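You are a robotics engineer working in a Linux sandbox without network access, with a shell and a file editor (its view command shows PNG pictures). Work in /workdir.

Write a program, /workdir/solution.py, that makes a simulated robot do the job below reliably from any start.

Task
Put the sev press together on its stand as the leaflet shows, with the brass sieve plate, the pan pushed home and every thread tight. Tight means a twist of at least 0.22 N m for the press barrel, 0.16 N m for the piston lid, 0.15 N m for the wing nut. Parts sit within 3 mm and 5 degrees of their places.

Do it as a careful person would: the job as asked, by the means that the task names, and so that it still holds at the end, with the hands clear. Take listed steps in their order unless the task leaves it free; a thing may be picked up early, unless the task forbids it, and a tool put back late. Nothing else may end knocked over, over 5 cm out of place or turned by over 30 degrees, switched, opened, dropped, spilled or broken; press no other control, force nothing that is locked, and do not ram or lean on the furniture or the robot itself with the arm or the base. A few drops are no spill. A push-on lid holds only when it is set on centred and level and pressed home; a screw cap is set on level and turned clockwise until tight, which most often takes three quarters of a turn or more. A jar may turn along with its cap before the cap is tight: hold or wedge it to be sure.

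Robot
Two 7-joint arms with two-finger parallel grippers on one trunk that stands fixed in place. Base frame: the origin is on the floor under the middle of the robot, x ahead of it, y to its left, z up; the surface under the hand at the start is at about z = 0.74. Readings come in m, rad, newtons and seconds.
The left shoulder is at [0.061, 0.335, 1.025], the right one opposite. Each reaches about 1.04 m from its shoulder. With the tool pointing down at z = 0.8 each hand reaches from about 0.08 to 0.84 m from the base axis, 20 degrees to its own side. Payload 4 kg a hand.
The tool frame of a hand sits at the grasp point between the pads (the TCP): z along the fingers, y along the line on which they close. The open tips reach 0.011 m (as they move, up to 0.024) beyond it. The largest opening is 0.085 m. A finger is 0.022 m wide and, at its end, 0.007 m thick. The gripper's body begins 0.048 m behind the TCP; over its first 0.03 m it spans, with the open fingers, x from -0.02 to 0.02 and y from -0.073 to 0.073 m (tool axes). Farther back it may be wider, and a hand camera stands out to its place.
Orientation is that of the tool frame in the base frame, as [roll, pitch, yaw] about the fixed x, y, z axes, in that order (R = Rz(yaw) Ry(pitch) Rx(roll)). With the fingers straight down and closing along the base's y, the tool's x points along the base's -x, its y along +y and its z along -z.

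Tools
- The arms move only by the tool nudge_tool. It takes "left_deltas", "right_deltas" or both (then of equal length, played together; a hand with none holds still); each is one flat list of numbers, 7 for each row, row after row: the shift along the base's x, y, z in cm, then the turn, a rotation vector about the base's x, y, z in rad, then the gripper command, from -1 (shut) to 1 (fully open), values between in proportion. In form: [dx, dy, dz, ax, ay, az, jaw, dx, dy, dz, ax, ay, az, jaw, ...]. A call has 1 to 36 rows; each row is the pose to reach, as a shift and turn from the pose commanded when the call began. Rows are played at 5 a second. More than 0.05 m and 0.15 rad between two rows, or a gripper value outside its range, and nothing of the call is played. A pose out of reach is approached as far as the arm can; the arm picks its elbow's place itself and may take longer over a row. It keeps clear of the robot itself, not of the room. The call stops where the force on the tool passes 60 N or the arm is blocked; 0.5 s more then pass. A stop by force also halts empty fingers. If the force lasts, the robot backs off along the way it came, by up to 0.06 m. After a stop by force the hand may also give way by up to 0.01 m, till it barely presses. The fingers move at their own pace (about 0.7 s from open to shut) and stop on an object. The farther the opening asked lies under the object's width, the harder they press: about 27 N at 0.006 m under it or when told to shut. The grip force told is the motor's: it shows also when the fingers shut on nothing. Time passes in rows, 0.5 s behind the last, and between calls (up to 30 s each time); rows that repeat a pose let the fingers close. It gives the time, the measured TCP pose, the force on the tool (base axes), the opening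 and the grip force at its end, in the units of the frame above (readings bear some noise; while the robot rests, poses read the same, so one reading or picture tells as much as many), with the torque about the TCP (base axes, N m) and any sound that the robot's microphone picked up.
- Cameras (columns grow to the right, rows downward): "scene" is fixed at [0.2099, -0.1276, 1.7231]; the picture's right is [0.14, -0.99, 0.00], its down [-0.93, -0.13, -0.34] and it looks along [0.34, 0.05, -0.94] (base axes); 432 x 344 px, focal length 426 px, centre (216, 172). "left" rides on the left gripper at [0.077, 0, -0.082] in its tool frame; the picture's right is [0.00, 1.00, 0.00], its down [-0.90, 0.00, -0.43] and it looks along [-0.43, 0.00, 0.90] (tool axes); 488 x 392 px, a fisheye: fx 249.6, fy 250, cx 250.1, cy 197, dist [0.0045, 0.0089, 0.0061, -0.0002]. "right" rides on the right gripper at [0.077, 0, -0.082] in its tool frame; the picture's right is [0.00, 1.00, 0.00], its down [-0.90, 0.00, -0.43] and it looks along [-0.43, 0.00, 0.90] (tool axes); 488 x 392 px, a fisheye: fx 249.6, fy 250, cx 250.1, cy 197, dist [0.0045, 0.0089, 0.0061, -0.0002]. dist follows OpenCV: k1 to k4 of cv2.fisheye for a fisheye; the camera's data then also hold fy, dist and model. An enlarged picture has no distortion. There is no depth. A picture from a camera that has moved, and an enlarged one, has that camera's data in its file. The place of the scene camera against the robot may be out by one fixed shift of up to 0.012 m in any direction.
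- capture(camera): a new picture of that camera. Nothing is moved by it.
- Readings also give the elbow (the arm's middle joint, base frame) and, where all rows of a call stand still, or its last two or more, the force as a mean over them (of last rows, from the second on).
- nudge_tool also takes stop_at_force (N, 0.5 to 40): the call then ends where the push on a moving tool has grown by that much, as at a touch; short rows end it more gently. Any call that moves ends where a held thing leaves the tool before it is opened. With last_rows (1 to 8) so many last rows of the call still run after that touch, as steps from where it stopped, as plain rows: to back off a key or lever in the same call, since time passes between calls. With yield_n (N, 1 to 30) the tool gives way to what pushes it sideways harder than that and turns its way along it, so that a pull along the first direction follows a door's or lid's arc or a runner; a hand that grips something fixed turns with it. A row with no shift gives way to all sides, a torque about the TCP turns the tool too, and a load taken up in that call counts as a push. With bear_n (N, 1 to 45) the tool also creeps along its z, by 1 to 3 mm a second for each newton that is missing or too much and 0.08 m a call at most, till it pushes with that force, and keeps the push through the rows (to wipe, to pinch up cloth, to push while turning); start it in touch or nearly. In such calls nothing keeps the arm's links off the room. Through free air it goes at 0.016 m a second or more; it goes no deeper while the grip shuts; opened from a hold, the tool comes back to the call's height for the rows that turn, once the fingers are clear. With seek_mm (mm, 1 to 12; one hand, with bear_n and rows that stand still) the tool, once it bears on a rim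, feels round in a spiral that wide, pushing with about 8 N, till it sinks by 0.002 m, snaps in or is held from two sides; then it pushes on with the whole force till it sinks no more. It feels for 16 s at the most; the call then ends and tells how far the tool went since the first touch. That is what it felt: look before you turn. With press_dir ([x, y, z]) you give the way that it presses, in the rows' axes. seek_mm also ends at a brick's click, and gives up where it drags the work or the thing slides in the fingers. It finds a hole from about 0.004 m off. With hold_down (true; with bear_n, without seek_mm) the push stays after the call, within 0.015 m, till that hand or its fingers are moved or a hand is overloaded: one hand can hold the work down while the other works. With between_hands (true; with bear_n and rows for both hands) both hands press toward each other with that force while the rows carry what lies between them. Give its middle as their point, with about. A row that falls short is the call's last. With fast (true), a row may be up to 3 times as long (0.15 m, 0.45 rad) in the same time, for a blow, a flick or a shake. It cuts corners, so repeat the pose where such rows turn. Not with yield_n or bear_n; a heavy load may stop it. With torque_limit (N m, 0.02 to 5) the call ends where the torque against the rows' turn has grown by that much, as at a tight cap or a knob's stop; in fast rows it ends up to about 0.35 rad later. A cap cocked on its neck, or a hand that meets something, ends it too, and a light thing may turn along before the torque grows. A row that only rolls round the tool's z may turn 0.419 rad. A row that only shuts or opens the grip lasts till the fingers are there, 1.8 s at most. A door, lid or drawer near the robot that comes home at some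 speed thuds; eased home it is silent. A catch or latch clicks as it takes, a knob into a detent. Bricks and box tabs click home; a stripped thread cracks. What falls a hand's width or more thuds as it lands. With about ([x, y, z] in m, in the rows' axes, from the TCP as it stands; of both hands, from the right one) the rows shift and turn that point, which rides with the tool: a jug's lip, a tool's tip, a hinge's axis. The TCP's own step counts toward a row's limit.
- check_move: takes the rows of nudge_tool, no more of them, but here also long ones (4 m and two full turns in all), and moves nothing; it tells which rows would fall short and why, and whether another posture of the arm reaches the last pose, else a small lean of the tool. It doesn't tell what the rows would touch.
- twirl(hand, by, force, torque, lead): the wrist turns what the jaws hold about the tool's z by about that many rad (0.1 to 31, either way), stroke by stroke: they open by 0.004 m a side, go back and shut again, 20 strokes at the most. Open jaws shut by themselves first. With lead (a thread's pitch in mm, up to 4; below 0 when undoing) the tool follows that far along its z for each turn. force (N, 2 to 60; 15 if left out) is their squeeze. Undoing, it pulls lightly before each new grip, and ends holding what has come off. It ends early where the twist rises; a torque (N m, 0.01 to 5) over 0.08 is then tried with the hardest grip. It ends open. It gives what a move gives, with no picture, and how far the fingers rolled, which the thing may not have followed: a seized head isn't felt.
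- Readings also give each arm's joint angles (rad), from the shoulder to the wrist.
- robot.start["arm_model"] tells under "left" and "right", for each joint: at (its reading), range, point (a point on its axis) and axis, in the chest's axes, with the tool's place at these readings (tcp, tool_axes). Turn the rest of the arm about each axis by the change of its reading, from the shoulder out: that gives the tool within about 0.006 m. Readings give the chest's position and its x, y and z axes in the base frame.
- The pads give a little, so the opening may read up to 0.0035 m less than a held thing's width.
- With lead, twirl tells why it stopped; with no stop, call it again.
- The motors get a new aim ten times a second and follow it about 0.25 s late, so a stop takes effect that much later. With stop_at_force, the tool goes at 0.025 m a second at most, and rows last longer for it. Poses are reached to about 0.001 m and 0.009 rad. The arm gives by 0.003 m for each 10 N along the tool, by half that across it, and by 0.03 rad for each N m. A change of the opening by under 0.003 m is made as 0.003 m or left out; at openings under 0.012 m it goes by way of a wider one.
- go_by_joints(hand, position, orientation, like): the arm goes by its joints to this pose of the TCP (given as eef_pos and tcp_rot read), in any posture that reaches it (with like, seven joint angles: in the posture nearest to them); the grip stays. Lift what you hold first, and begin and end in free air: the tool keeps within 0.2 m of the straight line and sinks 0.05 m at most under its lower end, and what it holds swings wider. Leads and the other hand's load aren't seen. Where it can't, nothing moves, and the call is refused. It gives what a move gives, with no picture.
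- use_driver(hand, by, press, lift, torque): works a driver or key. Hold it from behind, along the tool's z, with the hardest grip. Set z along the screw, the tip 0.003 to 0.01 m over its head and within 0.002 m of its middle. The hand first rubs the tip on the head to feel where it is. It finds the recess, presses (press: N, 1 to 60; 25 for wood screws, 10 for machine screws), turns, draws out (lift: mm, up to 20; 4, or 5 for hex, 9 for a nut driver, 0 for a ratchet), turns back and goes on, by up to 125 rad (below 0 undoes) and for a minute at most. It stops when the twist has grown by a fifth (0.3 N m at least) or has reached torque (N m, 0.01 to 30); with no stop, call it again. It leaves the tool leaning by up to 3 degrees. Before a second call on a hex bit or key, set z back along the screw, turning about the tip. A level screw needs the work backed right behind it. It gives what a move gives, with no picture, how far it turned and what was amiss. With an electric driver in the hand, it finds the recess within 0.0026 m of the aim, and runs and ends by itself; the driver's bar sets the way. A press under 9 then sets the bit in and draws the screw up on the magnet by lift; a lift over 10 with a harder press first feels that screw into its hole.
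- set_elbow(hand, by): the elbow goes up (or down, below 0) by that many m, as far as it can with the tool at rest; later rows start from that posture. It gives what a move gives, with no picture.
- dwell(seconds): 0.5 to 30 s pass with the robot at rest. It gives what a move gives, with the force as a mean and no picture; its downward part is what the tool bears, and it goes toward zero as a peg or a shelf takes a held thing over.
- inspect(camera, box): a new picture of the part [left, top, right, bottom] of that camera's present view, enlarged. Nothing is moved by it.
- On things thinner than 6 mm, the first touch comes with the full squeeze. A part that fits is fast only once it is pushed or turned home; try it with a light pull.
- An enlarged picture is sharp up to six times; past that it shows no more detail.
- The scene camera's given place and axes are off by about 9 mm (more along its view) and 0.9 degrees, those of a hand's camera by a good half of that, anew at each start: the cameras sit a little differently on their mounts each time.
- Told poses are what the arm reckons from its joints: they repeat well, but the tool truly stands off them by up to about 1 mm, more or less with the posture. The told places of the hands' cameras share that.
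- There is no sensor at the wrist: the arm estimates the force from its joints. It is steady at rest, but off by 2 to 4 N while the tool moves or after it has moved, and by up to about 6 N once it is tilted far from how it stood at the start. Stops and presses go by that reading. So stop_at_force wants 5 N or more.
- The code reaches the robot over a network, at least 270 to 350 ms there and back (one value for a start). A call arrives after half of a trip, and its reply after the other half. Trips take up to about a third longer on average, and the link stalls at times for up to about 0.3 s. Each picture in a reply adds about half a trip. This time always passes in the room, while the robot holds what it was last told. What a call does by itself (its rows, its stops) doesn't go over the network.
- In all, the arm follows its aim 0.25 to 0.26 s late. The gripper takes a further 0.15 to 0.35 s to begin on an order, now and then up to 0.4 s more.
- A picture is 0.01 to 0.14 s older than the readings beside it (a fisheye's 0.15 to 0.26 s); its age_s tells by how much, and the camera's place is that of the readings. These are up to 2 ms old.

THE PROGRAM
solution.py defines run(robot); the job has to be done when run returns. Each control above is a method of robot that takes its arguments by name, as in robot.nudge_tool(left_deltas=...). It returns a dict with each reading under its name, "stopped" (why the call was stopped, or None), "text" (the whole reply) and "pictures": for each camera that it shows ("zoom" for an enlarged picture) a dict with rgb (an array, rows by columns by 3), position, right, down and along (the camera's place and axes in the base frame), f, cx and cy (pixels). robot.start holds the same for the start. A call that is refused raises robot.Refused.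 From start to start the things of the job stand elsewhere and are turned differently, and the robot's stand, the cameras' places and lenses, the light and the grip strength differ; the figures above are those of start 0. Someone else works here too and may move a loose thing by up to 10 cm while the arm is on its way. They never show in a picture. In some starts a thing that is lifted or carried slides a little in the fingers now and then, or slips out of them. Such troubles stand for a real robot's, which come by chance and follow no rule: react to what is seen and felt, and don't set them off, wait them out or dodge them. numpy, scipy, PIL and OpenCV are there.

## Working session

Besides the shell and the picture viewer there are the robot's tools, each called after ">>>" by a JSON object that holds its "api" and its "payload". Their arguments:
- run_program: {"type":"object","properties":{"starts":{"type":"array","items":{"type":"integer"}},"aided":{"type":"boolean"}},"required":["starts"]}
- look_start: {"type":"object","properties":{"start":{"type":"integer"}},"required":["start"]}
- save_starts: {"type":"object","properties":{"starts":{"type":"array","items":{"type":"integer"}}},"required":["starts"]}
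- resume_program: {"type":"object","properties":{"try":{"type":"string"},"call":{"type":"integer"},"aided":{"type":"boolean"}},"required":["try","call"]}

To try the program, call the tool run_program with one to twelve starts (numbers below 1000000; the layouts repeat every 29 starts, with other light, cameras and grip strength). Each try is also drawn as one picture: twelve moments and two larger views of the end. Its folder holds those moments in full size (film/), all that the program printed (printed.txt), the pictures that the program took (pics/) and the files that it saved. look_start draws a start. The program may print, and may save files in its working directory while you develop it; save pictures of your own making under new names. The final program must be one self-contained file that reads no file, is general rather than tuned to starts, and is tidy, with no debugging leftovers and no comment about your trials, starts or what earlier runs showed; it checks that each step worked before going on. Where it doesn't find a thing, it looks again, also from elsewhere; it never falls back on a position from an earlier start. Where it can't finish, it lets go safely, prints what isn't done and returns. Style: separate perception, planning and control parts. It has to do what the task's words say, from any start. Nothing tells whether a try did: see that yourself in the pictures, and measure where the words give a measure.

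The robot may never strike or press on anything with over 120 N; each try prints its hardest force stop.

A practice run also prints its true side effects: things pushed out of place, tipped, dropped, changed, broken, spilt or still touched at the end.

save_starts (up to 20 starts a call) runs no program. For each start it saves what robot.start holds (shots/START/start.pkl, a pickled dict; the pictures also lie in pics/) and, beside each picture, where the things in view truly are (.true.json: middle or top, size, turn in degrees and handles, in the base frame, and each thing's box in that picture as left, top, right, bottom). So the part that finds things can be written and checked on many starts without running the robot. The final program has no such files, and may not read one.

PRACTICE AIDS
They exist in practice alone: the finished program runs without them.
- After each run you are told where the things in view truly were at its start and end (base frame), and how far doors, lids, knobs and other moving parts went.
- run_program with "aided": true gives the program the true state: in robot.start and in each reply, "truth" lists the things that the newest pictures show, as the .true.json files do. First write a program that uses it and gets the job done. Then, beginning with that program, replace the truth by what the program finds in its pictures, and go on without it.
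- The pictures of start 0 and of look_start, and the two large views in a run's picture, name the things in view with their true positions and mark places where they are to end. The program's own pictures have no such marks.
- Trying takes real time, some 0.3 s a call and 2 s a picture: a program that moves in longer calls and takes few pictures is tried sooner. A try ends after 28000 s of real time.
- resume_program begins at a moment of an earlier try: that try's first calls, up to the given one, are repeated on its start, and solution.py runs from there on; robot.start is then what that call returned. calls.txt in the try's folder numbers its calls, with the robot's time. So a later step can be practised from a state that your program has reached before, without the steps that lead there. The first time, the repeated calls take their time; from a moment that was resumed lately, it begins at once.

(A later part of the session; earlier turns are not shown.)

```bash
cd /workdir && cat src/d_arm.py src/c_reach.py
```

```text
# ======================================================================================
# Control
# ======================================================================================

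class Trouble(Exception):
    """A step did not work out."""


class Arm:
    """One arm with its gripper and its camera."""

    def __init__(self, robot, side):
        self.robot, self.side = robot, side
        self.reply = robot.start
        self.kinematics = Kinematics(robot.start["arm_model"][side], robot.start["chest position"])
        self.camera = Camera()
        self.overview = View(robot.start["pictures"][side], self.camera)
        self.jaw = WIDEST
        self.held = None
        self.in_hand = None
        self.grasp = None
        place = np.array([0.42, 0.38 * self.kinematics.outward, 1.06])
        self.rest = shift(*place) @ turn(Z * np.pi) @ DOWN

    def call(self, control, **arguments):
        try:
            return getattr(self.robot, control)(**arguments)
        except self.robot.Refused as refusal:
            raise Trouble(f"{control} was refused: {refusal}") from None

    def reading(self, name):
        return np.array(self.reply[f"{self.side}_{name}"])

    @property
    def pose(self):
        return pose_of(Rotation.from_euler("xyz", self.reading("tcp_rot")).as_matrix(), self.reading("eef_pos"))

    @property
    def opening(self):
        return float(self.reading("opening"))

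    @property
    def twist(self):
        """The torque against a clockwise turn of the tool."""
        return float(-self.reading("ft_torque") @ self.pose[:3, 2])

    @property
    def joints(self):
        return self.reading("joint angles")

    @property
    def forearm(self):
        return unit(self.kinematics.wrist(self.pose) - self.reading("elbow"))

    @property
    def flipped(self):
        """Whether the wrist has bent over to its other side, where the plans do not hold."""
        return self.joints[5] < 0

    @property
    def load(self):
        """The hand and what it holds, as bodies in the tool frame. From a rough pinch a thing may
        swing down until it hangs."""
        bodies = [(hand_shape(self.opening), np.eye(4))]
        if self.held:
            bodies.append((self.held.shape, self.in_hand))
        if self.held and self.grasp.rough:
            pinch = (tip_reach(self.opening) - 0.01) * Z
            x, _, z = apply(self.in_hand, self.held.shape.centre) - pinch
            bodies.append((self.held.shape, turn(-Y * np.arctan2(x, max(z, 0.01)), pinch) @ self.in_hand))
        return bodies

    @property
    def gripping(self):
        """Whether something keeps the fingers from closing as far as they were told to."""
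        return self.opening > self.jaw + 0.0015

    def send(self, path, **options):
        """Plays up to 36 poses as one call and returns why it stopped early, if it did."""
        start = self.pose
        jaw = float(np.clip(2 * self.jaw / WIDEST - 1, -1, 1))
        rows = [[*(100 * (pose[:3, 3] - start[:3, 3])), *rotvec_between(start, pose), jaw] for pose in path]
        self.reply = self.call("nudge_tool", **{f"{self.side}_deltas": np.ravel(rows).tolist()}, **options)
        return self.reply["stopped"]

    def is_at(self, goal):
        return (np.linalg.norm(goal[:3, 3] - self.pose[:3, 3]) < 0.008
                and np.linalg.norm(rotvec_between(goal, self.pose)) < 0.04)

    def follow(self, path, **options):
        """Moves along a path through free air."""
        while len(path):
            turns = [np.linalg.norm(rotvec_between(self.pose, pose)) for pose in path[:36]]
            count = max(1, int(np.argmax(np.append(turns, np.pi) > 1.9)))
            stopped = self.send(path[:count], **options)
            if stopped:
                raise Trouble(f"the {self.side} arm was stopped: {stopped}")
            goal, path = path[count - 1], path[count:]
            if not self.is_at(goal):
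                self.send(straight(self.pose, goal, 0.005)[:36], stop_at_force=15)
            if not self.is_at(goal):
                dbg('short', goal[:3, 3], self.pose[:3, 3], rotvec_between(goal, self.pose), self.reading('joint angles'), self.reading('contact_force'), self.reply['text'][-200:])
                if np.linalg.norm(self.reading("contact_force")) < 10 and not self.flipped:
                    self.kinematics.barred.append(self.kinematics.wrist(goal))
                raise Trouble(f"the {self.side} arm fell short")
            self.raise_elbow()

    def slide(self, goal, step=0.01):
        self.follow(straight(self.pose, goal, step))

    def feel(self, goal, force=8.0, step=0.002):
        """Moves straight to a pose, slowly; tells whether a touch ended the move."""
        path = straight(self.pose, goal, step)
        parts = [path[k:k + 36] for k in range(0, len(path), 36)]
        stopped = any(self.send(part, stop_at_force=force) or not self.is_at(part[-1]) for part in parts)
        return stopped or np.linalg.norm(goal[:3, 3] - self.pose[:3, 3]) > 0.003

    def resting_twist(self):
        self.reply = self.call("dwell", seconds=1.0)
        return self.twist

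    def seek(self):
        """Feels round in a spiral until what the hand holds sinks into its seat."""
        self.send([self.pose] * 2, bear_n=9, seek_mm=4, press_dir=[0, 0, -1])

    def spin(self, start, angle, step=0.14, pitch=0.0, **options):
        """Turns the tool about the axis of a pose, following a thread; gives the pose that it has
        come to on that axis, and whether the turn was stopped."""
        def turned(by):
            return start @ shift(z=pitch * by / (2 * np.pi)) @ turn(Z * by)

        count = int(abs(angle) / step) + 1
        for angles in np.array_split(np.linspace(0, angle, count + 1)[1:], int(abs(angle) / 1.7) + 1):
            if self.send([turned(by) for by in angles], **options):
                return turned(angles[-1] + heading((inverse(turned(angles[-1])) @ self.pose)[:, 0])), True
        return turned(angle), False

    def tighten(self, tool, torque, idle):
        """Turns on in small steps until the twist has risen over the idle one by the torque; gives
        the pose come to and whether it has."""
        twists = [0.0] * 3
        while self.kinematics.roll(tool) < 2.6 and np.mean(twists[-3:]) < torque:
            if len(twists) > 12 and np.mean(twists[-5:]) < torque / 4:
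                break
            tool = self.spin(tool, 0.06)[0]
            twists.append(self.twist - idle)
        dbg('tighten', np.round(twists[3:], 2).tolist(), idle)
        return tool, np.mean(twists[-3:]) >= torque

    def twirl(self, angle, torque, pitch):
        """Screws what lies between the fingers; gives the angle turned and whether it is tight."""
        self.reply = self.call("twirl", hand=self.side, by=angle, force=20, torque=torque, lead=np.sign(angle) * pitch)
        self.jaw = self.opening
        reason = self.reply["stopped"] or ""
        slipped_at = re.search(r"too hard.* ([\d.]+) N m", reason)
        tight = "torque asked for" in reason or bool(slipped_at) and float(slipped_at[1]) > 0.8 * torque
        return abs(self.reply["fingers rolled"]), tight

    def raise_elbow(self):
        top = self.kinematics.posture(self.pose)[0]
        if np.linalg.norm(top - self.reading("elbow")) > 0.05:
            self.reply = self.call("set_elbow", hand=self.side, by=0.3)

    def unwind(self, pose):
        """Goes to a pose in free air by the joints, into the posture that the plans count on."""
        angles = Rotation.from_matrix(pose[:3, :3]).as_euler("xyz")
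        self.reply = self.call("go_by_joints", hand=self.side, position=pose[:3, 3].tolist(),
                               orientation=angles.tolist(), like=self.kinematics.joints(pose))

    def unflip(self):
        """High over the table, unrolls the hand, bends the wrist back through straight and untwists
        the forearm."""
        wrist, outward = self.kinematics.wrist, self.kinematics.outward
        self.feel(shift(z=wrist(self.rest)[2] + 0.04 - wrist(self.pose)[2]) @ self.pose, 15.0, 0.02)
        self.feel(shift(self.rest[0, 3] - self.pose[0, 3]) @ self.pose, 15.0, 0.02)
        if wrist(self.pose)[2] < wrist(self.rest)[2] - 0.03:
            raise Trouble(f"the {self.side} hand cannot be lifted")
        self.spin(self.pose, -outward * self.joints[6])
        bend = swing(self.pose[:3, 2], self.forearm)
        dbg('unflip', self.pose[:3, 3], self.joints, self.reading('elbow'), self.reply['stopped'])
        self.swivel(bend + 0.5 * unit(bend))
        if not self.flipped:
            self.swivel(-outward * self.joints[4] * self.forearm)
        self.raise_elbow()
        dbg('unflip', self.pose[:3, 3], self.joints, self.reading('elbow'), self.reply['stopped'])

    def swivel(self, rotvec):
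        """Turns the hand about the wrist."""
        start, wrist = self.pose, self.kinematics.wrist(self.pose)
        for shares in np.linspace(0, 1, 49)[1:].reshape(2, -1):
            self.send([turn(share * rotvec, wrist) @ start for share in shares])
            dbg('unflip', self.pose[:3, 3], self.reading('joint angles'), self.reading('elbow'), self.reply['stopped'])

    def set_jaw(self, opening):
        self.jaw = float(np.clip(opening, 0, WIDEST))
        self.send([self.pose])

    def grip(self, width, gentle=False):
        """Shuts on a thing; tells whether it has the width that it should."""
        self.set_jaw(width - (0.003 if gentle else 0.0065))
        return self.gripping and abs(self.opening - width) < 0.003

    def picture(self, point=None, radius=0.0):
        """A view from the hand's camera: all of it, or enlarged on a ball round a point."""
        if point is None:
            picture = self.call("capture", camera=self.side)["pictures"][self.side]
        else:
            point = apply(self.overview.tool @ inverse(self.pose), point)
            size = self.overview.size
            half = np.clip(radius * self.overview.pixels_per_metre(point), size[0] / 12, size[1] / 2 - 1)
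            middle = np.clip(self.overview.project(point), half, size - half)
            window = np.round(np.concatenate([middle - half, middle + half])).astype(int).tolist()
            picture = self.call("inspect", camera=self.side, box=window)["pictures"]["zoom"]
        if not self.camera.count:
            self.camera.balance(picture["rgb"])
        self.camera.compare(picture, self.pose)
        return View(picture, self.camera, self.opening)


# ======================================================================================
# Planning
# ======================================================================================

ROOM = (-0.75, 0.53)
FOREARM = Shape([Prism(circle(82, sides=10), (-75, 260), BLACK)], 20.0)
DETOURS = ((0, 0), (0.09, 0), (0.13, 0), (0.09, 0.05), (0.17, 0), (0.13, 0.06), (0.24, 0), (0.17, 0.1),
           (0.24, 0.05), (0.24, 0.12), (0.24, 0.2), (0.3, 0.12), (0.3, 0.25), (0.05, 0), (0.05, 0.05))


class Kinematics:
    """An arm's posture for a tool pose, with the elbow at the top of its circle."""

    def __init__(self, model, chest):
        points = np.array(model["point"])
        self.shoulder = np.array([*points[0, :2], points[1, 2]]) + chest
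        self.upper = np.linalg.norm(points[3] - points[1])
        self.fore = np.linalg.norm(points[5] - points[3])
        self.hand = np.linalg.norm(model["tcp"] - points[5])
        self.outward = np.sign(self.shoulder[1])
        self.barred = []

    def wrist(self, poses):
        return poses[..., :3, 3] - self.hand * poses[..., :3, 2]

    def posture(self, poses):
        """The elbow's place, the wrist's distance, and the forearm twist, wrist bend and roll."""
        poses = np.asarray(poses)
        tool_x, tool_z = poses[..., :3, 0], poses[..., :3, 2]
        wrist = self.wrist(poses)
        span = np.linalg.norm(wrist - self.shoulder, axis=-1, keepdims=True)
        along = (wrist - self.shoulder) / span
        hinge = unit(np.cross(Z, along))
        foot = (self.upper ** 2 - self.fore ** 2 + span ** 2) / (2 * span)
        rise = np.sqrt(np.maximum(self.upper ** 2 - foot ** 2, 0))
        elbow = self.shoulder + foot * along + rise * np.cross(along, hinge)
        forearm = unit(wrist - elbow)
        pitch_axis = unit(np.cross(forearm, tool_z))
        twist = np.arctan2(np.sum(np.cross(hinge, pitch_axis) * forearm, -1), np.sum(hinge * pitch_axis, -1))
        bend = np.arccos(np.clip(np.sum(forearm * tool_z, -1), -1, 1))
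        roll = np.arctan2(-np.sum(pitch_axis * tool_x, -1), np.sum(np.cross(tool_z, pitch_axis) * tool_x, -1))
        return elbow, span[..., 0], twist, bend, roll

    def forearm(self, pose):
        wrist = self.wrist(pose)
        return FOREARM, shift(*wrist) @ turn(swing(Z, self.posture(pose)[0] - wrist))

    def limb(self, load, pose):
        """What the tool carries and the forearm, as bodies."""
        return carried(load, pose) + [self.forearm(pose)]

    def roll(self, poses):
        return self.posture(poses)[4]

    def slack(self, poses, any_roll=False):
        """How far the poses are inside the reach: in m, with 0.1 m for each rad of joint travel. The
        wrist keeps off the trunk, and off the places where the arm has fallen short."""
        _, span, twist, bend, roll = self.posture(poses)
        wrist = self.wrist(np.asarray(poses))
        angles = [2.3 - np.abs(twist), bend - 0.4, 1.92 - bend, 2.7 - np.abs(roll) * (not any_roll)]
        return np.min([self.upper + self.fore - 0.011 - span, span - 0.3, 0.1 * np.min(angles, axis=0),
                       wrist[..., 0] - 0.26 + np.maximum(self.outward * wrist[..., 1] - 0.1, 0),
                       *(np.linalg.norm(wrist - place, axis=-1) - 0.03 for place in self.barred)], axis=0)

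    def joints(self, pose):
        elbow, span, twist, bend, roll = self.posture(pose)
        upper = elbow - self.shoulder
        ahead = unit((self.wrist(pose) - self.shoulder) * [1, 1, 0])
        crook = np.arccos((span ** 2 - self.upper ** 2 - self.fore ** 2) / (2 * self.upper * self.fore))
        angles = [-self.outward * heading(ahead), np.arctan2(upper @ ahead, upper[2]), 0.0, crook,
                  self.outward * twist, bend, self.outward * roll]
        return [float(angle) for angle in angles]

    def blend(self, start, end):
        """Poses from start to end, rolling the way round that keeps the last joint off its stop."""
        tilt = swing(start[:3, 2], end[:3, 2])
        rest = inverse(turn(tilt) @ start) @ end
        spin = heading(rest[:3, 0])
        for _ in range(2):
            travel = np.linalg.norm(end[:3, 3] - start[:3, 3])
            count = int(max(travel / 0.03, np.hypot(spin, np.linalg.norm(tilt)) / 0.11)) + 1
            path = np.array([turn(tilt * t) @ start @ turn(Z * spin * t) for t in np.linspace(0, 1, count + 1)])
            path[:, :3, 3] = np.linspace(start[:3, 3], end[:3, 3], count + 1)
            rolls = self.roll(path)
            wraps = np.round((np.unwrap(rolls)[-1] - rolls[-1]) / (2 * np.pi))
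            if not wraps:
                break
            spin -= 2 * np.pi * wraps
        return path[1:]


def straight(start, end, step=0.03):
    """Poses along the short way from start to end."""
    rotvec = rotvec_between(start, end)
    travel = end[:3, 3] - start[:3, 3]
    count = int(max(np.linalg.norm(travel) / step, np.linalg.norm(rotvec) / 0.11)) + 1
    return np.array([shift(*(travel * t)) @ turn(rotvec * t, start[:3, 3]) @ start
                     for t in np.linspace(0, 1, count + 1)[1:]])


def clearance(moving, obstacles, limit=0.03, floor=TABLE):
    """The least distance of the moving bodies from the obstacles, the table and the room."""
    for shape, pose in moving:
        corners = apply(pose, shape.corners)
        limit = min(limit, corners[:, 2].min() - floor, ROOM[1] - corners[:, 1].max(),
                    corners[:, 1].min() - ROOM[0])
        for obstacle in obstacles:
            if limit > 0:
                limit = gap_between((shape, pose), obstacle, limit)
    return limit


def carried(load, pose):
    return [(shape, pose @ offset) for shape, offset in load]


def route(kinematics, start, goal, load, obstacles, margin):
    """A path for the tool and its load that is lifted and drawn in as far as needed to keep a margin
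    from the obstacles, or None. Near its ends it may be as close to them as the ends are."""
    gaps = np.array([clearance(kinematics.limb(load, pose), obstacles) for pose in (start, goal)])
    if gaps[1] < 0:
        return None
    slack = min(0.0, *kinematics.slack([start, goal])) - 0.004
    far = np.linalg.norm(goal[:2, 3] - start[:2, 3]) > 0.1 or np.linalg.norm(rotvec_between(start, goal)) > 0.6

    def via(pose, height, pull):
        rise = TABLE + height - min(shape.lowest(place) for shape, place in carried(load, pose))
        inward = unit((kinematics.shoulder - pose[:3, 3]) * [1, 1, 0])
        return shift(*(pull * inward + max(rise, 0) * Z)) @ pose

    detours = [(height, pull, pull) for height, pull in DETOURS if height or not far]
    detours += [(height, *pulls) for height, pull in DETOURS if pull for pulls in ((pull, 0), (0, pull))]
    for height, *pulls in detours:
        stops = [via(end, height, pull) for end, pull in zip((start, goal), pulls)]
        stops = [start] + [stop for stop, end in zip(stops, (start, goal)) if not np.allclose(stop, end)] + [goal]
        path = np.concatenate([kinematics.blend(a, b) for a, b in itertools.pairwise(stops)])
        if kinematics.slack(path).min() < slack:
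            continue
        away = np.linalg.norm(path[:, None, :3, 3] - [start[:3, 3], goal[:3, 3]], axis=-1)
        needed = np.minimum(margin, (gaps - 0.3 * np.abs(gaps) - 0.001 + 6 * margin * away).min(axis=1))
        if all(clearance(kinematics.limb(load, pose), obstacles, margin + MM) >= least
               for pose, least in zip(path, needed)):
            return path
    return None


@functools.lru_cache(maxsize=None)
def sight_lines():
    """Tool axes, and rays of the hand's camera that pass clear of the fingers, for viewing."""
    axes, rays, costs = [], [], []
    for azimuth, lean, bearing, aside in itertools.product(
            np.arange(24) * np.pi / 12, (0, 0.2, 0.4, -0.2), (0.05, 0.25, 0.42), (0, 0.35, -0.35)):
        axes.append(turn(Z * azimuth) @ DOWN @ turn(-Y * lean))
        rays.append(unit([-np.sin(bearing), np.sin(aside), np.cos(bearing)]))
        costs.append(0.5 * abs(lean) + 0.4 * abs(aside) + 0.3 * abs(bearing - 0.3))
    return np.array(axes), np.array(rays), np.array(costs)


def viewpoints(kinematics, start, point, distance, slant, eyes=()):
    """Reachable tool poses that view the point at about this slant and from a new side, best first."""
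    poses, rays, costs = (values.copy() for values in sight_lines())
    sight = np.einsum("nij,nj->ni", poses[:, :3, :3], rays)
    poses[:, :3, 3] = point - distance * sight - poses[:, :3, :3] @ MOUNT[:3, 3]
    costs += 3 * np.abs(np.arccos(-sight[:, 2]) - slant)
    costs += np.linalg.norm(poses[:, :3, 3] - start[:3, 3], axis=1)
    costs += 0.15 * np.abs(kinematics.roll(poses) - kinematics.roll(start))
    for eye in eyes:
        costs += 4 * np.maximum(0.85 - np.arccos(np.clip(sight @ unit(point - eye), -1, 1)), 0)
    order = [k for k in np.argsort(costs)]
    reachable = kinematics.slack(poses) > 0.005
    return [(costs[k], poses[k]) for k in order if reachable[k]]
```

```bash
cd /workdir && cat src/e_bench.py
```

```text
UNSEEN = (Shape([box((330, 950), (-620, 520), (0, 85), PAPER)], 30.0), shift(z=TABLE))
SURVEY_SHIFTS = ((-0.1, 0.08), (0.0, -0.06), (-0.12, -0.04), (0.05, 0.09))
CALIBRATION_VIEWS = ((0.24, 0.6, -2.2), (0.3, 0.1, -1.1), (0.23, 0.55, 0.0), (0.21, 0.1, 1.1),
                     (0.24, 0.6, 2.2), (0.32, 0.7, 1.5))


class Bench:
    """The things on the table as they were last seen, and the arms that go round and look at them."""

    def __init__(self, robot):
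        self.arms = [Arm(robot, side) for side in ("left", "right")]
        self.things = {thing.name: thing for thing in press_things()}
        self.stand = self.things["stand"]
        self.boards = [self.things["large board"], self.things["small board"]]
        self.active = self.arms[0]
        self.overviews = []
        self.survey_shifts = itertools.cycle(SURVEY_SHIFTS)
        self.seen = {}
        self.misses = []
        self.edge = None

    @property
    def area(self):
        return (self.edge, -0.6), (0.92, 0.48)

    def bodies(self, *without):
        without += tuple(arm.held for arm in self.arms)
        return [thing.body for thing in self.things.values() if thing.pose is not None and thing not in without]

    def room(self, *without):
        floors = [thing for thing in self.things.values() if thing.fitted or thing in (self.stand, *self.boards)]
        return Surroundings(self.arms, [thing.body for thing in floors if thing not in without],
                            self.bodies(*without, *floors), self.edge, self.misses)

    def obstacles(self, arm):
        hands = [(hand_shape(WIDEST), other.rest) for other in self.arms if other is not arm]
        unseen = [UNSEEN] if any(thing.pose is None for thing in self.things.values()) else []
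        return self.bodies() + hands + unseen

    def way_to(self, arm, goal, margins=(0.02, 0.007)):
        """A clear path to a pose, direct or by way of the arm's rest, with the best margin; or None."""
        for margin, stops in itertools.product(margins, ([goal], [arm.rest, goal])):
            legs = []
            for start, end in itertools.pairwise([arm.pose, *stops]):
                if all(leg is not None for leg in legs):
                    legs.append(route(arm.kinematics, start, end, arm.load, self.obstacles(arm), margin))
            if legs[-1] is not None:
                return np.concatenate(legs)
        return None

    def go(self, arm, goal, opening=None, path=None):
        """Brings a hand to a pose by a clear way, the other hand to its rest first. Down among the
        things it goes gently, as one of them may have been moved."""
        if arm is not self.active:
            self.go(self.active, self.active.rest)
            self.active = arm
        if opening is not None and opening != arm.jaw:
            sweep = [(hand_shape(width), arm.pose) for width in np.linspace(arm.opening, opening, 4)]
            if clearance(sweep, self.obstacles(arm)) < 0.005:
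                self.go(arm, arm.rest)
            arm.set_jaw(opening)
        if np.allclose(goal, arm.pose, atol=0.001):
            return
        if arm.flipped:
            arm.unflip()
            path = None
        if path is None:
            path = self.way_to(arm, goal)
        if path is None:
            raise Trouble(f"there is no clear way for the {arm.side} arm")
        high = [k for k, pose in enumerate(path) if clearance(carried(arm.load, pose), [], floor=TABLE + 0.07) > 0]
        swift = max(high, default=-1) + 1
        arm.follow(path[:swift])
        arm.follow(path[swift:], stop_at_force=15)

    def look(self, point, radius, views=(), arms=None, distance=0.23, slant=0.5, roll=None, at=None):
        """An enlarged view of a point, from another side than the given views, unhidden if it can be."""
        options = []
        for arm in arms or self.arms:
            eyes = [view.eye for view in views]
            for cost, pose in viewpoints(arm.kinematics, arm.pose, point, distance, slant, eyes):
                cost += 0.5 * (arm is not self.active)
                if roll is not None:
                    cost += 2 * abs(arm.kinematics.roll(pose) - roll * arm.kinematics.outward)
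                options.append((cost, arm, pose))
        clear = []
        for cost, arm, pose in sorted(options, key=lambda option: option[0]):
            if len(clear) < 12 and clearance(arm.kinematics.limb(arm.load, pose), self.obstacles(arm)) > 0.022:
                hidden = hidden_share(apply(pose, MOUNT[:3, 3]), point, radius / 3, self.bodies(at)) if at else 0
                clear.append((cost + 2 * hidden, arm, pose))
        for margin, (_, arm, pose) in itertools.product((0.02, 0.007), sorted(clear, key=lambda option: option[0])):
            path = self.way_to(arm, pose, [margin])
            if path is not None:
                self.go(arm, pose, path=path)
                return arm.picture(point, radius)
        raise Trouble("there is no place to look from")

    def survey(self, elsewhere=False):
        """Takes pictures of the whole table from above, from the usual places or from others."""
        self.overviews = []
        ahead, aside = next(self.survey_shifts) if elsewhere else (0, 0)
        for arm in sorted(self.arms, key=lambda arm: arm is not self.active):
            outward = arm.kinematics.outward
            for x, y in ((0.56, 0.315 * outward - 0.045), (0.53, 0.02 * outward)):
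                place = shift(x + ahead, y + aside * outward, TABLE + 0.3)
                self.go(arm, place @ turn(-Z * outward * np.pi / 2) @ DOWN)
                self.overviews.append(arm.picture())

    def calibrate(self, arm, middle):
        """Finds how the camera sits on the hand, from views of the stand and of the finger pads."""
        views = [self.look(middle, 0.105, arms=[arm], distance=distance, slant=slant, roll=roll)
                 for distance, slant, roll in CALIBRATION_VIEWS]
        pads = []
        for opening, radius in ((0.06, 0.05), (0.02, 0.035)):
            arm.set_jaw(opening)
            view = arm.picture(apply(arm.pose, 0.005 * Z), radius)
            view.blockers = []
            pads.append((view, Shape(pad_prisms(arm.opening), 1.5), view.tool))
        arm.set_jaw(WIDEST)
        return fit_camera(self.stand, views, middle, arm.camera, pads)

    def take_stock(self):
        """Calibrates the cameras and finds everything on the table."""
        for arm in self.arms:
            arm.unwind(arm.rest)
        leaflet = self.things["leaflet"]
        for attempt in range(3):
            self.survey(elsewhere=attempt > 0)
            self.edge = front_edge(self.overviews)
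            leaflet.pose = find_leaflet(leaflet.shape, self.overviews)[1]
            guesses = sightings(self.stand, self.overviews, self.area)
            fits = [self.calibrate(arm, apply(guess, self.stand.shape.centre))
                    for guess in guesses[:1] for arm in self.arms[::-1]]
            if fits and min(score for score, _ in fits) >= self.stand.match:
                break
        else:
            raise Trouble("the stand was not found")
        self.stand.pose = fits[-1][1]
        leaflet.pose = find_leaflet(leaflet.shape, self.overviews)[1]
        for board in self.boards:
            taken = [other.centre for other in self.boards if other.pose is not None]
            guesses = [apply(guess, board.shape.centre) for guess in sightings(board, self.overviews, self.area)]
            guesses = [guess for guess in guesses if all(np.linalg.norm(guess - centre) > 0.18 for centre in taken)]
            if not guesses:
                raise Trouble(f"the {board.name} was not found")
            pose = max((recognise(board, self.overviews, guess) for guess in guesses[:2]), key=lambda fit: fit[0])[1]
            board.pose = max(board.twins(pose), key=lambda twin: twin[0, 0])
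        for thing in self.things.values():
            if thing.pose is None:
                self.find(thing)
        for board in self.boards:
            near = [view for thing, views in self.seen.items() for view in views
                    if np.linalg.norm(thing.centre - board.centre) < 0.2]
            board.pose = polish(board, self.overviews + near, board.pose, self.bodies(board), (3, 2, 1.5))[1]
            board.pose[2, 3] = TABLE

    def is_under_ring(self, pose):
        return self.stand.pose is not None and np.linalg.norm((pose - self.stand.pose)[:2, 3]) < 0.035

    def examine(self, thing, middle, expected=None, slant=0.5):
        """Looks at a place from two sides for a thing; gives (agreement, pose, views)."""
        others, views = self.bodies(thing), []
        for _ in range(2):
            views.append(self.look(middle, thing.shape.radius + 0.024, views, slant=slant, at=thing))
            score, pose = 0.0, None
            if expected is not None:
                score, pose = polish(thing, views, expected, others, (5, 3.5, 2.5, 1.5, 1.2))
            on_press = pose is not None and self.is_under_ring(pose)
            if on_press and middle[2] > TABLE + 0.06:
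                other = refit(thing, views, expected, others) if score < 0.8 * thing.match else (0.0, None)
                if other[0] > 0.85 * thing.match:
                    score, pose = other
            elif not on_press or score < 0.7 * thing.match:
                other = recognise(thing, views, middle, others)
                if pose is None or other[0] > score + 0.04 * (score > thing.match):
                    score, pose = other
            if score < 0.45 * thing.match:
                break
            if score > 0.6 * thing.match:
                middle = apply(pose, thing.shape.centre)
        dbg('examine', thing.name, score, pose, expected, views=views, items=[(thing.shape, pose)] + others)
        return score, pose, views

    def confirm(self, thing, slant=0.5):
        """Looks at a thing where it should be and notes its pose; tells whether it is there."""
        if thing.pose is None:
            return False
        score, pose, views = self.examine(thing, thing.centre, thing.pose, slant)
        there = score >= (0.7 if self.is_under_ring(pose) else 0.8) * thing.match
        if there:
            self.accept(thing, pose, views)
        return there

    def locate(self, thing):
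        """Makes sure of a thing's pose, searching the table if it is not where it was."""
        if not self.confirm(thing):
            print(f"Looking for the {thing.name}.")
            thing.pose, self.overviews = None, []
            self.find(thing)

    def find(self, thing):
        """Looks for a thing at the places where the overviews may show it, then in new overviews."""
        best = (0.0, None, None)
        for again in (False, True):
            if again or not self.overviews:
                self.survey(elsewhere=again)
            taken = self.bodies(thing, self.stand, *self.boards)
            guesses = sightings(thing, self.overviews, self.area, self.bodies(thing, *self.boards), faint=again)
            guesses = [guess for guess in guesses if not overlaps((thing.shape, guess), taken)]
            for guess in guesses[:5]:
                best = max(best, self.examine(thing, apply(guess, thing.shape.centre)), key=lambda fit: fit[0])
                if best[0] >= thing.match:
                    break
            if best[0] >= 0.85 * thing.match:
                return self.accept(thing, *best[1:])
        raise Trouble(f"the {thing.name} was not found")

    def accept(self, thing, pose, views):
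        if thing.name == "barrel":
            if abs(knurl_balance(pose, views)) < 0.7:
                views = views + [self.look(apply(pose, thing.shape.centre), 0.05, views, slant=0.9, at=thing)]
            if knurl_balance(pose, views) < 0:
                pose = pose @ turn(X * np.pi, thing.shape.centre)
        if not thing.lift:
            pose = turn(swing(pose[:3, 2], Z), apply(pose, thing.shape.centre)) @ pose
        supports = [(board.shape.prisms, board.pose) for board in self.boards]
        if thing is not self.stand:
            supports.append((self.stand.shape.prisms[:1], self.stand.pose))
        thing.pose = settled(thing.shape, pose, supports)
        self.seen[thing] = views

    def strays(self, view, near):
        """The loose things round one thing that a view does not show where they should be."""
        strays = []
        for thing in self.things.values():
            if thing.lift and not thing.fitted and thing is not near and thing.pose is not None:
                others = self.bodies(thing)
                if np.linalg.norm(thing.centre - near.centre) < 0.2 and share_in_sight(thing.body, view, others) > 0.5:
                    score = agreement(*thing.body, [view], others, 1.5 * MM)
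                    dbg('neighbour', thing.name, score / thing.match)
                    if score < 0.5 * thing.match:
                        strays.append(thing)
        return strays
```

```bash
cd /workdir && sed -n 1,300p src/f_job.py
```

```text
# ======================================================================================
# The job
# ======================================================================================

class Handling(Bench):
    """Taking things, carrying them and setting them down."""

    def pick(self, thing, move):
        """Takes a thing; gives False, with the hand still empty, if things round it have moved."""
        arm, grasp = move.arm, move.grasp
        self.go(arm, move.source @ grasp.tool @ shift(z=-APPROACH), move.opening)
        for stray in self.strays(arm.picture(), thing):
            before = stray.centre
            self.locate(stray)
            if np.linalg.norm(stray.centre - before) > 0.004:
                return False
        self.go(arm, move.source @ grasp.tool @ shift(z=-APPROACH))
        view, others = arm.picture(thing.centre, thing.shape.radius + 0.01), self.bodies(thing)
        source = refine(thing.shape, move.source, [view], (2.5, 1.5, 1.2), others, STILL)
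        dbg('hover', thing.name, agreement(thing.shape, source, [view], others) / thing.match, source, move.source, views=[view], items=[(thing.shape, source)] + others)
        if agreement(thing.shape, source, [view], others) < 0.6 * thing.match:
            return False
        tool = source @ grasp.tool
        self.misses.append(tool)
        if grasp.gentle:
            arm.set_jaw(grasp.width + 0.003)
        if grasp.press:
            tool = self.touch_floor(arm, tool, grasp)
        elif arm.feel(tool):
            raise Trouble(f"the hand met something on its way to the {thing.name}")
        if grasp.rough:
            arm.set_jaw(0)
        if not (arm.gripping if grasp.rough else arm.grip(grasp.width, grasp.gentle)):
            raise Trouble(f"the fingers did not get hold of the {thing.name}")
        self.misses.pop()
        dbg('grip', arm.opening, grasp.width, arm.reading('contact_force'))
        off = apply(inverse(tool), arm.pose[:3, 3])
        arm.held, arm.grasp, arm.in_hand = thing, grasp, shift(-off[0], 0, -off[2]) @ inverse(tool) @ source
        self.overviews = []
        arm.slide(shift(z=0.03) @ arm.pose, 0.006)
        return True

    @staticmethod
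    def touch_floor(arm, tool, grasp):
        """Levels the fingers and lowers them so that their tips will bear on the floor as they shut."""
        tool = turn(swing(tool[:3, 1], tool[:3, 1] * [1, 1, 0]), apply(tool, tip_reach(grasp.width) * Z)) @ tool
        swing_out = tip_reach(grasp.width) - tip_reach(arm.opening)
        arm.slide(tool @ shift(z=-0.03))
        if arm.feel(tool @ shift(z=-0.001)) or arm.feel(tool @ shift(z=swing_out + 0.007), 5.0, 0.0007):
            arm.send([arm.pose @ shift(z=grasp.press - swing_out)])
        dbg('floor', apply(inverse(tool), arm.pose[:3, 3]))
        if apply(inverse(tool), arm.pose[:3, 3])[2] < -0.002:
            raise Trouble("the fingertips landed on something")
        return tool

    def check_hold(self, arm, point=None, radius=0.0):
        """Looks how the thing sits in the fingers; gives the view, which takes in a ball round a
        point if one is given."""
        thing = arm.held
        if not arm.gripping:
            raise Trouble(f"the {thing.name} has slipped out")
        if point is None:
            point, radius = apply(arm.pose @ arm.in_hand, thing.shape.centre), thing.shape.radius + 0.015
        view = arm.picture(point, radius)
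        pose = held_pose(thing.shape, view.tool @ arm.in_hand, view, self.bodies())
        dbg('in hand', thing.name, pose, view.tool @ arm.in_hand, views=[view], items=[(thing.shape, pose)] + self.bodies())
        arm.in_hand = inverse(view.tool) @ pose
        return view

    def release(self, arm):
        thing, arm.held = arm.held, None
        thing.pose = arm.pose @ arm.in_hand
        arm.set_jaw(arm.opening + (0.008 if thing.name == "pan" else 0.016))
        self.back_off(arm, min(APPROACH, thing.shape.radius))

    @staticmethod
    def back_off(arm, distance=APPROACH):
        arm.send(straight(arm.pose, arm.pose @ shift(z=-distance), 0.008))

    def set_down(self, arm, way):
        thing = arm.held
        above = way[0] @ inverse(arm.in_hand)
        lowest = min(shape.lowest(pose) for shape, pose in carried(arm.load[1:], above))
        self.go(arm, shift(z=max(TABLE + 0.02 - lowest, 0)) @ above)
        if not arm.grasp.rough:
            self.check_hold(arm)
        goal = shift(z=-0.0005) @ way[-1] @ inverse(arm.in_hand)
        for force in (5.0, 7.0):
            if arm.gripping and arm.pose[2, 3] > goal[2, 3] + 0.003:
                arm.feel(goal, force, 0.001)
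        dbg('set down', (arm.pose @ arm.in_hand)[:3, 3] - way[-1][:3, 3], arm.reply['stopped'])
        self.release(arm)
        thing.pose = rested(thing, thing.pose)

    def make_room(self, thing, seat_blocked):
        """Puts aside the thing that cannot be taken, or else a loose part that is in the way. If there
        is none, the pinches that have missed get another chance."""
        focus = apply(self.stand.pose, 0.12 * X * (thing.name == "pan")) if seat_blocked else thing.centre
        loose = [part for part in self.things.values() if part.name in PINCHES and not part.fitted
                 and np.linalg.norm((part.centre - focus)[:2]) < 0.15 and not (seat_blocked and part is thing)]
        for part in sorted(loose, key=lambda part: np.linalg.norm(part.centre - focus)):
            self.locate(part)
            move = Planner(part, self.room(part)).move(part.pose, ASIDE)
            if move:
                print(f"Putting the {part.name} aside.")
                if self.pick(part, move):
                    self.set_down(move.arm, move.way)
                    self.locate(part)
                return
        self.misses.clear()
        raise Trouble(f"the {thing.name} cannot be taken to its place")

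    def fetch(self, thing, ways):
        """Ends with the located thing in a hand, held so that it can go along one of its ways."""
        for _ in range(7):
            planner = Planner(thing, self.room(thing), ways())
            move, stops = planner.next_move()
            dbg('plan', thing.name, stops, move)
            if move is None:
                self.make_room(thing, not planner.seat_in_reach())
            elif self.pick(thing, move):
                if not stops:
                    return move
                self.set_down(move.arm, move.way)
            self.locate(thing)
        raise Trouble(f"the {thing.name} could not be taken")

    def landing(self, part, pose):
        """Where a part that is lost at a pose most likely comes down: on its seat, or on the table."""
        seat = SEATS.get(part.name)
        if seat and (self.things[seat.base].fitted or seat.base == "stand"):
            place = apply(self.things[seat.base].pose, seat.stop * MM * Z)
            if np.linalg.norm(pose[:2, 3] - place[:2]) < 0.02:
                return pose_of(laid_flat(part, pose)[:3, :3], place)
        return shift(z=TABLE + 0.005 - part.shape.lowest(pose)) @ pose

    def put_back(self, arm):
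        """Sets what the hand still holds on a free spot."""
        arm.send(straight(arm.pose, shift(z=0.03) @ arm.pose, 0.005), stop_at_force=15)
        if arm.gripping:
            arm.held.pose = rested(arm.held, arm.pose @ arm.in_hand)
            way = Planner(arm.held, self.room(arm.held)).delivery(arm, arm.grasp, ASIDE)[1]
            if way is None:
                raise Trouble(f"there is no free spot for the {arm.held.name}")
            self.set_down(arm, way)

    def let_go(self):
        """After trouble: sets down what the hand holds, if need be right below, and takes the hand away."""
        arm = self.active
        if arm.held and arm.gripping:
            try:
                self.put_back(arm)
            except Trouble as trouble:
                print(f"Trouble: {trouble}.")
            if not arm.held:
                return
        if arm.held and arm.gripping:
            arm.feel(shift(z=TABLE - arm.pose[2, 3]) @ arm.pose, 6.0)
        if arm.held:
            arm.held.pose, arm.held = self.landing(arm.held, arm.pose @ arm.in_hand), None
        if arm.gripping:
            arm.set_jaw(arm.opening + 0.012)
        self.back_off(arm)

    def stroke(self, strokes, opening, without=(), prices=0.0):
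        """Brings the hand that suits best to the start of one of the strokes; gives both."""
        best = self.room(*without).best_stroke(strokes, opening, prices)
        if best is None:
            raise Trouble("no hand can get there")
        arm, stroke = best
        self.go(arm, stroke[0], opening)
        return arm, stroke


THREAD_PITCH = 0.002
TIGHTENING = (0.45, 0.28)
NUT_TIGHTENING = 0.55
ORDER = ("pan", "cup", "sieve plate", "barrel", "lid", "crank", "wing nut")


class Job(Handling):
    """The leaflet's steps. Each part is brought to its seat, made fast there and checked."""

    drawn = False
    straightenings = 8

    def draw_stand_near(self):
        """Slides the stand a little toward the robot if its top is at the edge of the arms' reach;
        farther only if it is beyond."""
        stand = self.stand
        self.review()
        for _ in range(4):
            step = stand_shift(stand, self.arms, self.bodies(stand, *self.fitted()), -0.001 if self.drawn else 0.012)
            if not step.any():
                return
            strokes, prices = drags(stand.pose, step)
            arm, (_, start, end) = self.stroke(strokes, 0.036, [stand, *self.fitted()], prices)
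            if arm.feel(start) or not arm.grip(0.0177):
                raise Trouble("the fingers did not get hold of the stand")
            self.drawn = True
            arm.feel(shift(z=0.002) @ end, 35.0, 0.002)
            self.move_press(shift(*(arm.pose[:3, 3] - start[:3, 3]) * [1, 1, 0]))
            dbg('drag', step, arm.pose[:3, 3] - start[:3, 3], arm.reading('contact_force'), arm.opening, np.degrees(angle_between(start[:3, 2], -Z)), arm.reply['stopped'])
            arm.set_jaw(0.036)
            self.back_off(arm)
            self.review()

    def move_press(self, motion):
        """Notes that the stand has moved, with all that is fitted on it."""
        for thing in (self.stand, *self.fitted()):
            thing.pose = motion @ thing.pose

    def seat_of(self, part, fast):
        """The pose of a part that is set on its seat, or made fast there."""
        if part.name == "pan":
            return self.stand.pose @ PAN_HOME @ shift(0 if fast else 0.01)
        seat = SEATS[part.name]
        return self.things[seat.base].pose @ shift(z=MM * (seat.final if fast else seat.stop))

    def misfit(self, part):
        """How the part lies to its final place: the offset, in that place's axes, and the tilt."""
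        pose = inverse(self.seat_of(part, True)) @ part.pose
        return pose[:3, 3], angle_between(pose[:3, 2], Z)

    def is_set_on(self, part):
        if part.pose is None:
            return False
        (x, y, z), tilt = self.misfit(part)
        if part.name == "pan":
            return -0.004 < x < 0.03 and abs(y) < 0.004 and abs(z) < 0.005 and tilt < 0.08
        seat = SEATS[part.name]
        return np.hypot(x, y) < 0.004 and -0.004 < z < MM * (seat.stop - seat.final + 3) and tilt < 0.16

    def is_home(self, part):
        offset, tilt = self.misfit(part)
        dbg('misfit', part.name, offset, np.degrees(tilt))
        across, along = (0.0028, 0.004) if part.name == "pan" else (0.0035, 0.0025)
        return np.hypot(*offset[:2]) < across and abs(offset[2]) < along and tilt < 0.07

    def is_seen_home(self, part):
        expected = part.pose
        for slant in (0.5, 0.75, 0.3):
            if self.confirm(part, slant) and self.is_home(part):
                return True
            part.pose = expected
        return False

    def slide_pan_in(self, pan):
        if self.things["cup"].fitted and self.is_under_ring(pan.pose):
            raise Trouble("the pan lies askew under the press")
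        move = self.fetch(pan, lambda: pan_ways(pan.shape, self.stand.pose, self.bodies(pan, self.stand)))
        arm = move.arm
        self.go(arm, move.way[0] @ inverse(arm.in_hand))
        for aside in (0, 0.001, -0.001):
            view = self.check_hold(arm, apply(move.way[0], -0.03 * X), 0.1)
            offset = self.base_shift(self.stand, view, arm) + aside * self.stand.pose[:3, 1] + abs(aside) * Z
            passed = []
            for tool in shift(*offset) @ move.way @ inverse(arm.in_hand):
                if arm.feel(tool, 12.0):
                    break
                passed.append(tool)
            else:
                arm.feel(shift(z=-0.004) @ arm.pose, 5.0, 0.0007)
                return self.release(arm)
            dbg('seek', 'pan caught', len(passed), apply(inverse(tool), arm.pose[:3, 3]), arm.reading('contact_force') @ self.stand.pose[:3, :3])
            for tool in passed[::-1]:
                arm.feel(tool, 20.0, 0.004)
        raise Trouble("the pan catches on the stand")

    def push_pan_home(self, pan):
        arm, (above, start, home) = self.stroke(pushes(self.seat_of(pan, True)), 0.0, [pan])
        inward = unit(home[:3, 3] - start[:3, 3])
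        if arm.feel(start):
            raise Trouble("the fingers met something in front of the pan")
        touched = arm.feel(shift(*0.006 * inward) @ home, 8.0, 0.001)
        short = (home[:3, 3] - arm.pose[:3, 3]) @ inward
        dbg('push', touched, short)
        arm.slide(shift(*-0.008 * inward) @ arm.pose)
        arm.slide(above)
        pan.pose = self.seat_of(pan, True)
        if not touched or short > 0.003:
            raise Trouble("the pan did not come to its stop")

    def base_shift(self, base, view, arm):
        """How far a view from the hand shows the part below it off from where it was last seen."""
        others = self.bodies(base) + carried(arm.load[1:], view.tool)
        shape = Shape(spindle_prisms(), 1.0) if base.name == "lid" else base.shape
        pose = refine(shape, base.pose, [view], (2.5, 1.5, 1, 1), others, STILL)
        score = agreement(shape, pose, [view], others)
        dbg('base', base.name, score / base.match, share_in_sight((shape, pose), view, others), pose, base.pose, views=[view], items=[(shape, pose)] + others)
        if 0 < score < 0.25 * base.match and share_in_sight((shape, pose), view, others) > 0.3:
            raise Trouble(f"the {base.name} is not where it was")
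        return pose[:3, 3] - base.pose[:3, 3]

    def seat_ways(self, part):
        ways = ways_down(SEATS[part.name], self.things[SEATS[part.name].base].pose)
        if part.name == "crank" and Planner(part, self.room(part), along_lugs(ways, self.stand.pose)).seat_in_reach():
            return along_lugs(ways, self.stand.pose)
        return ways
```

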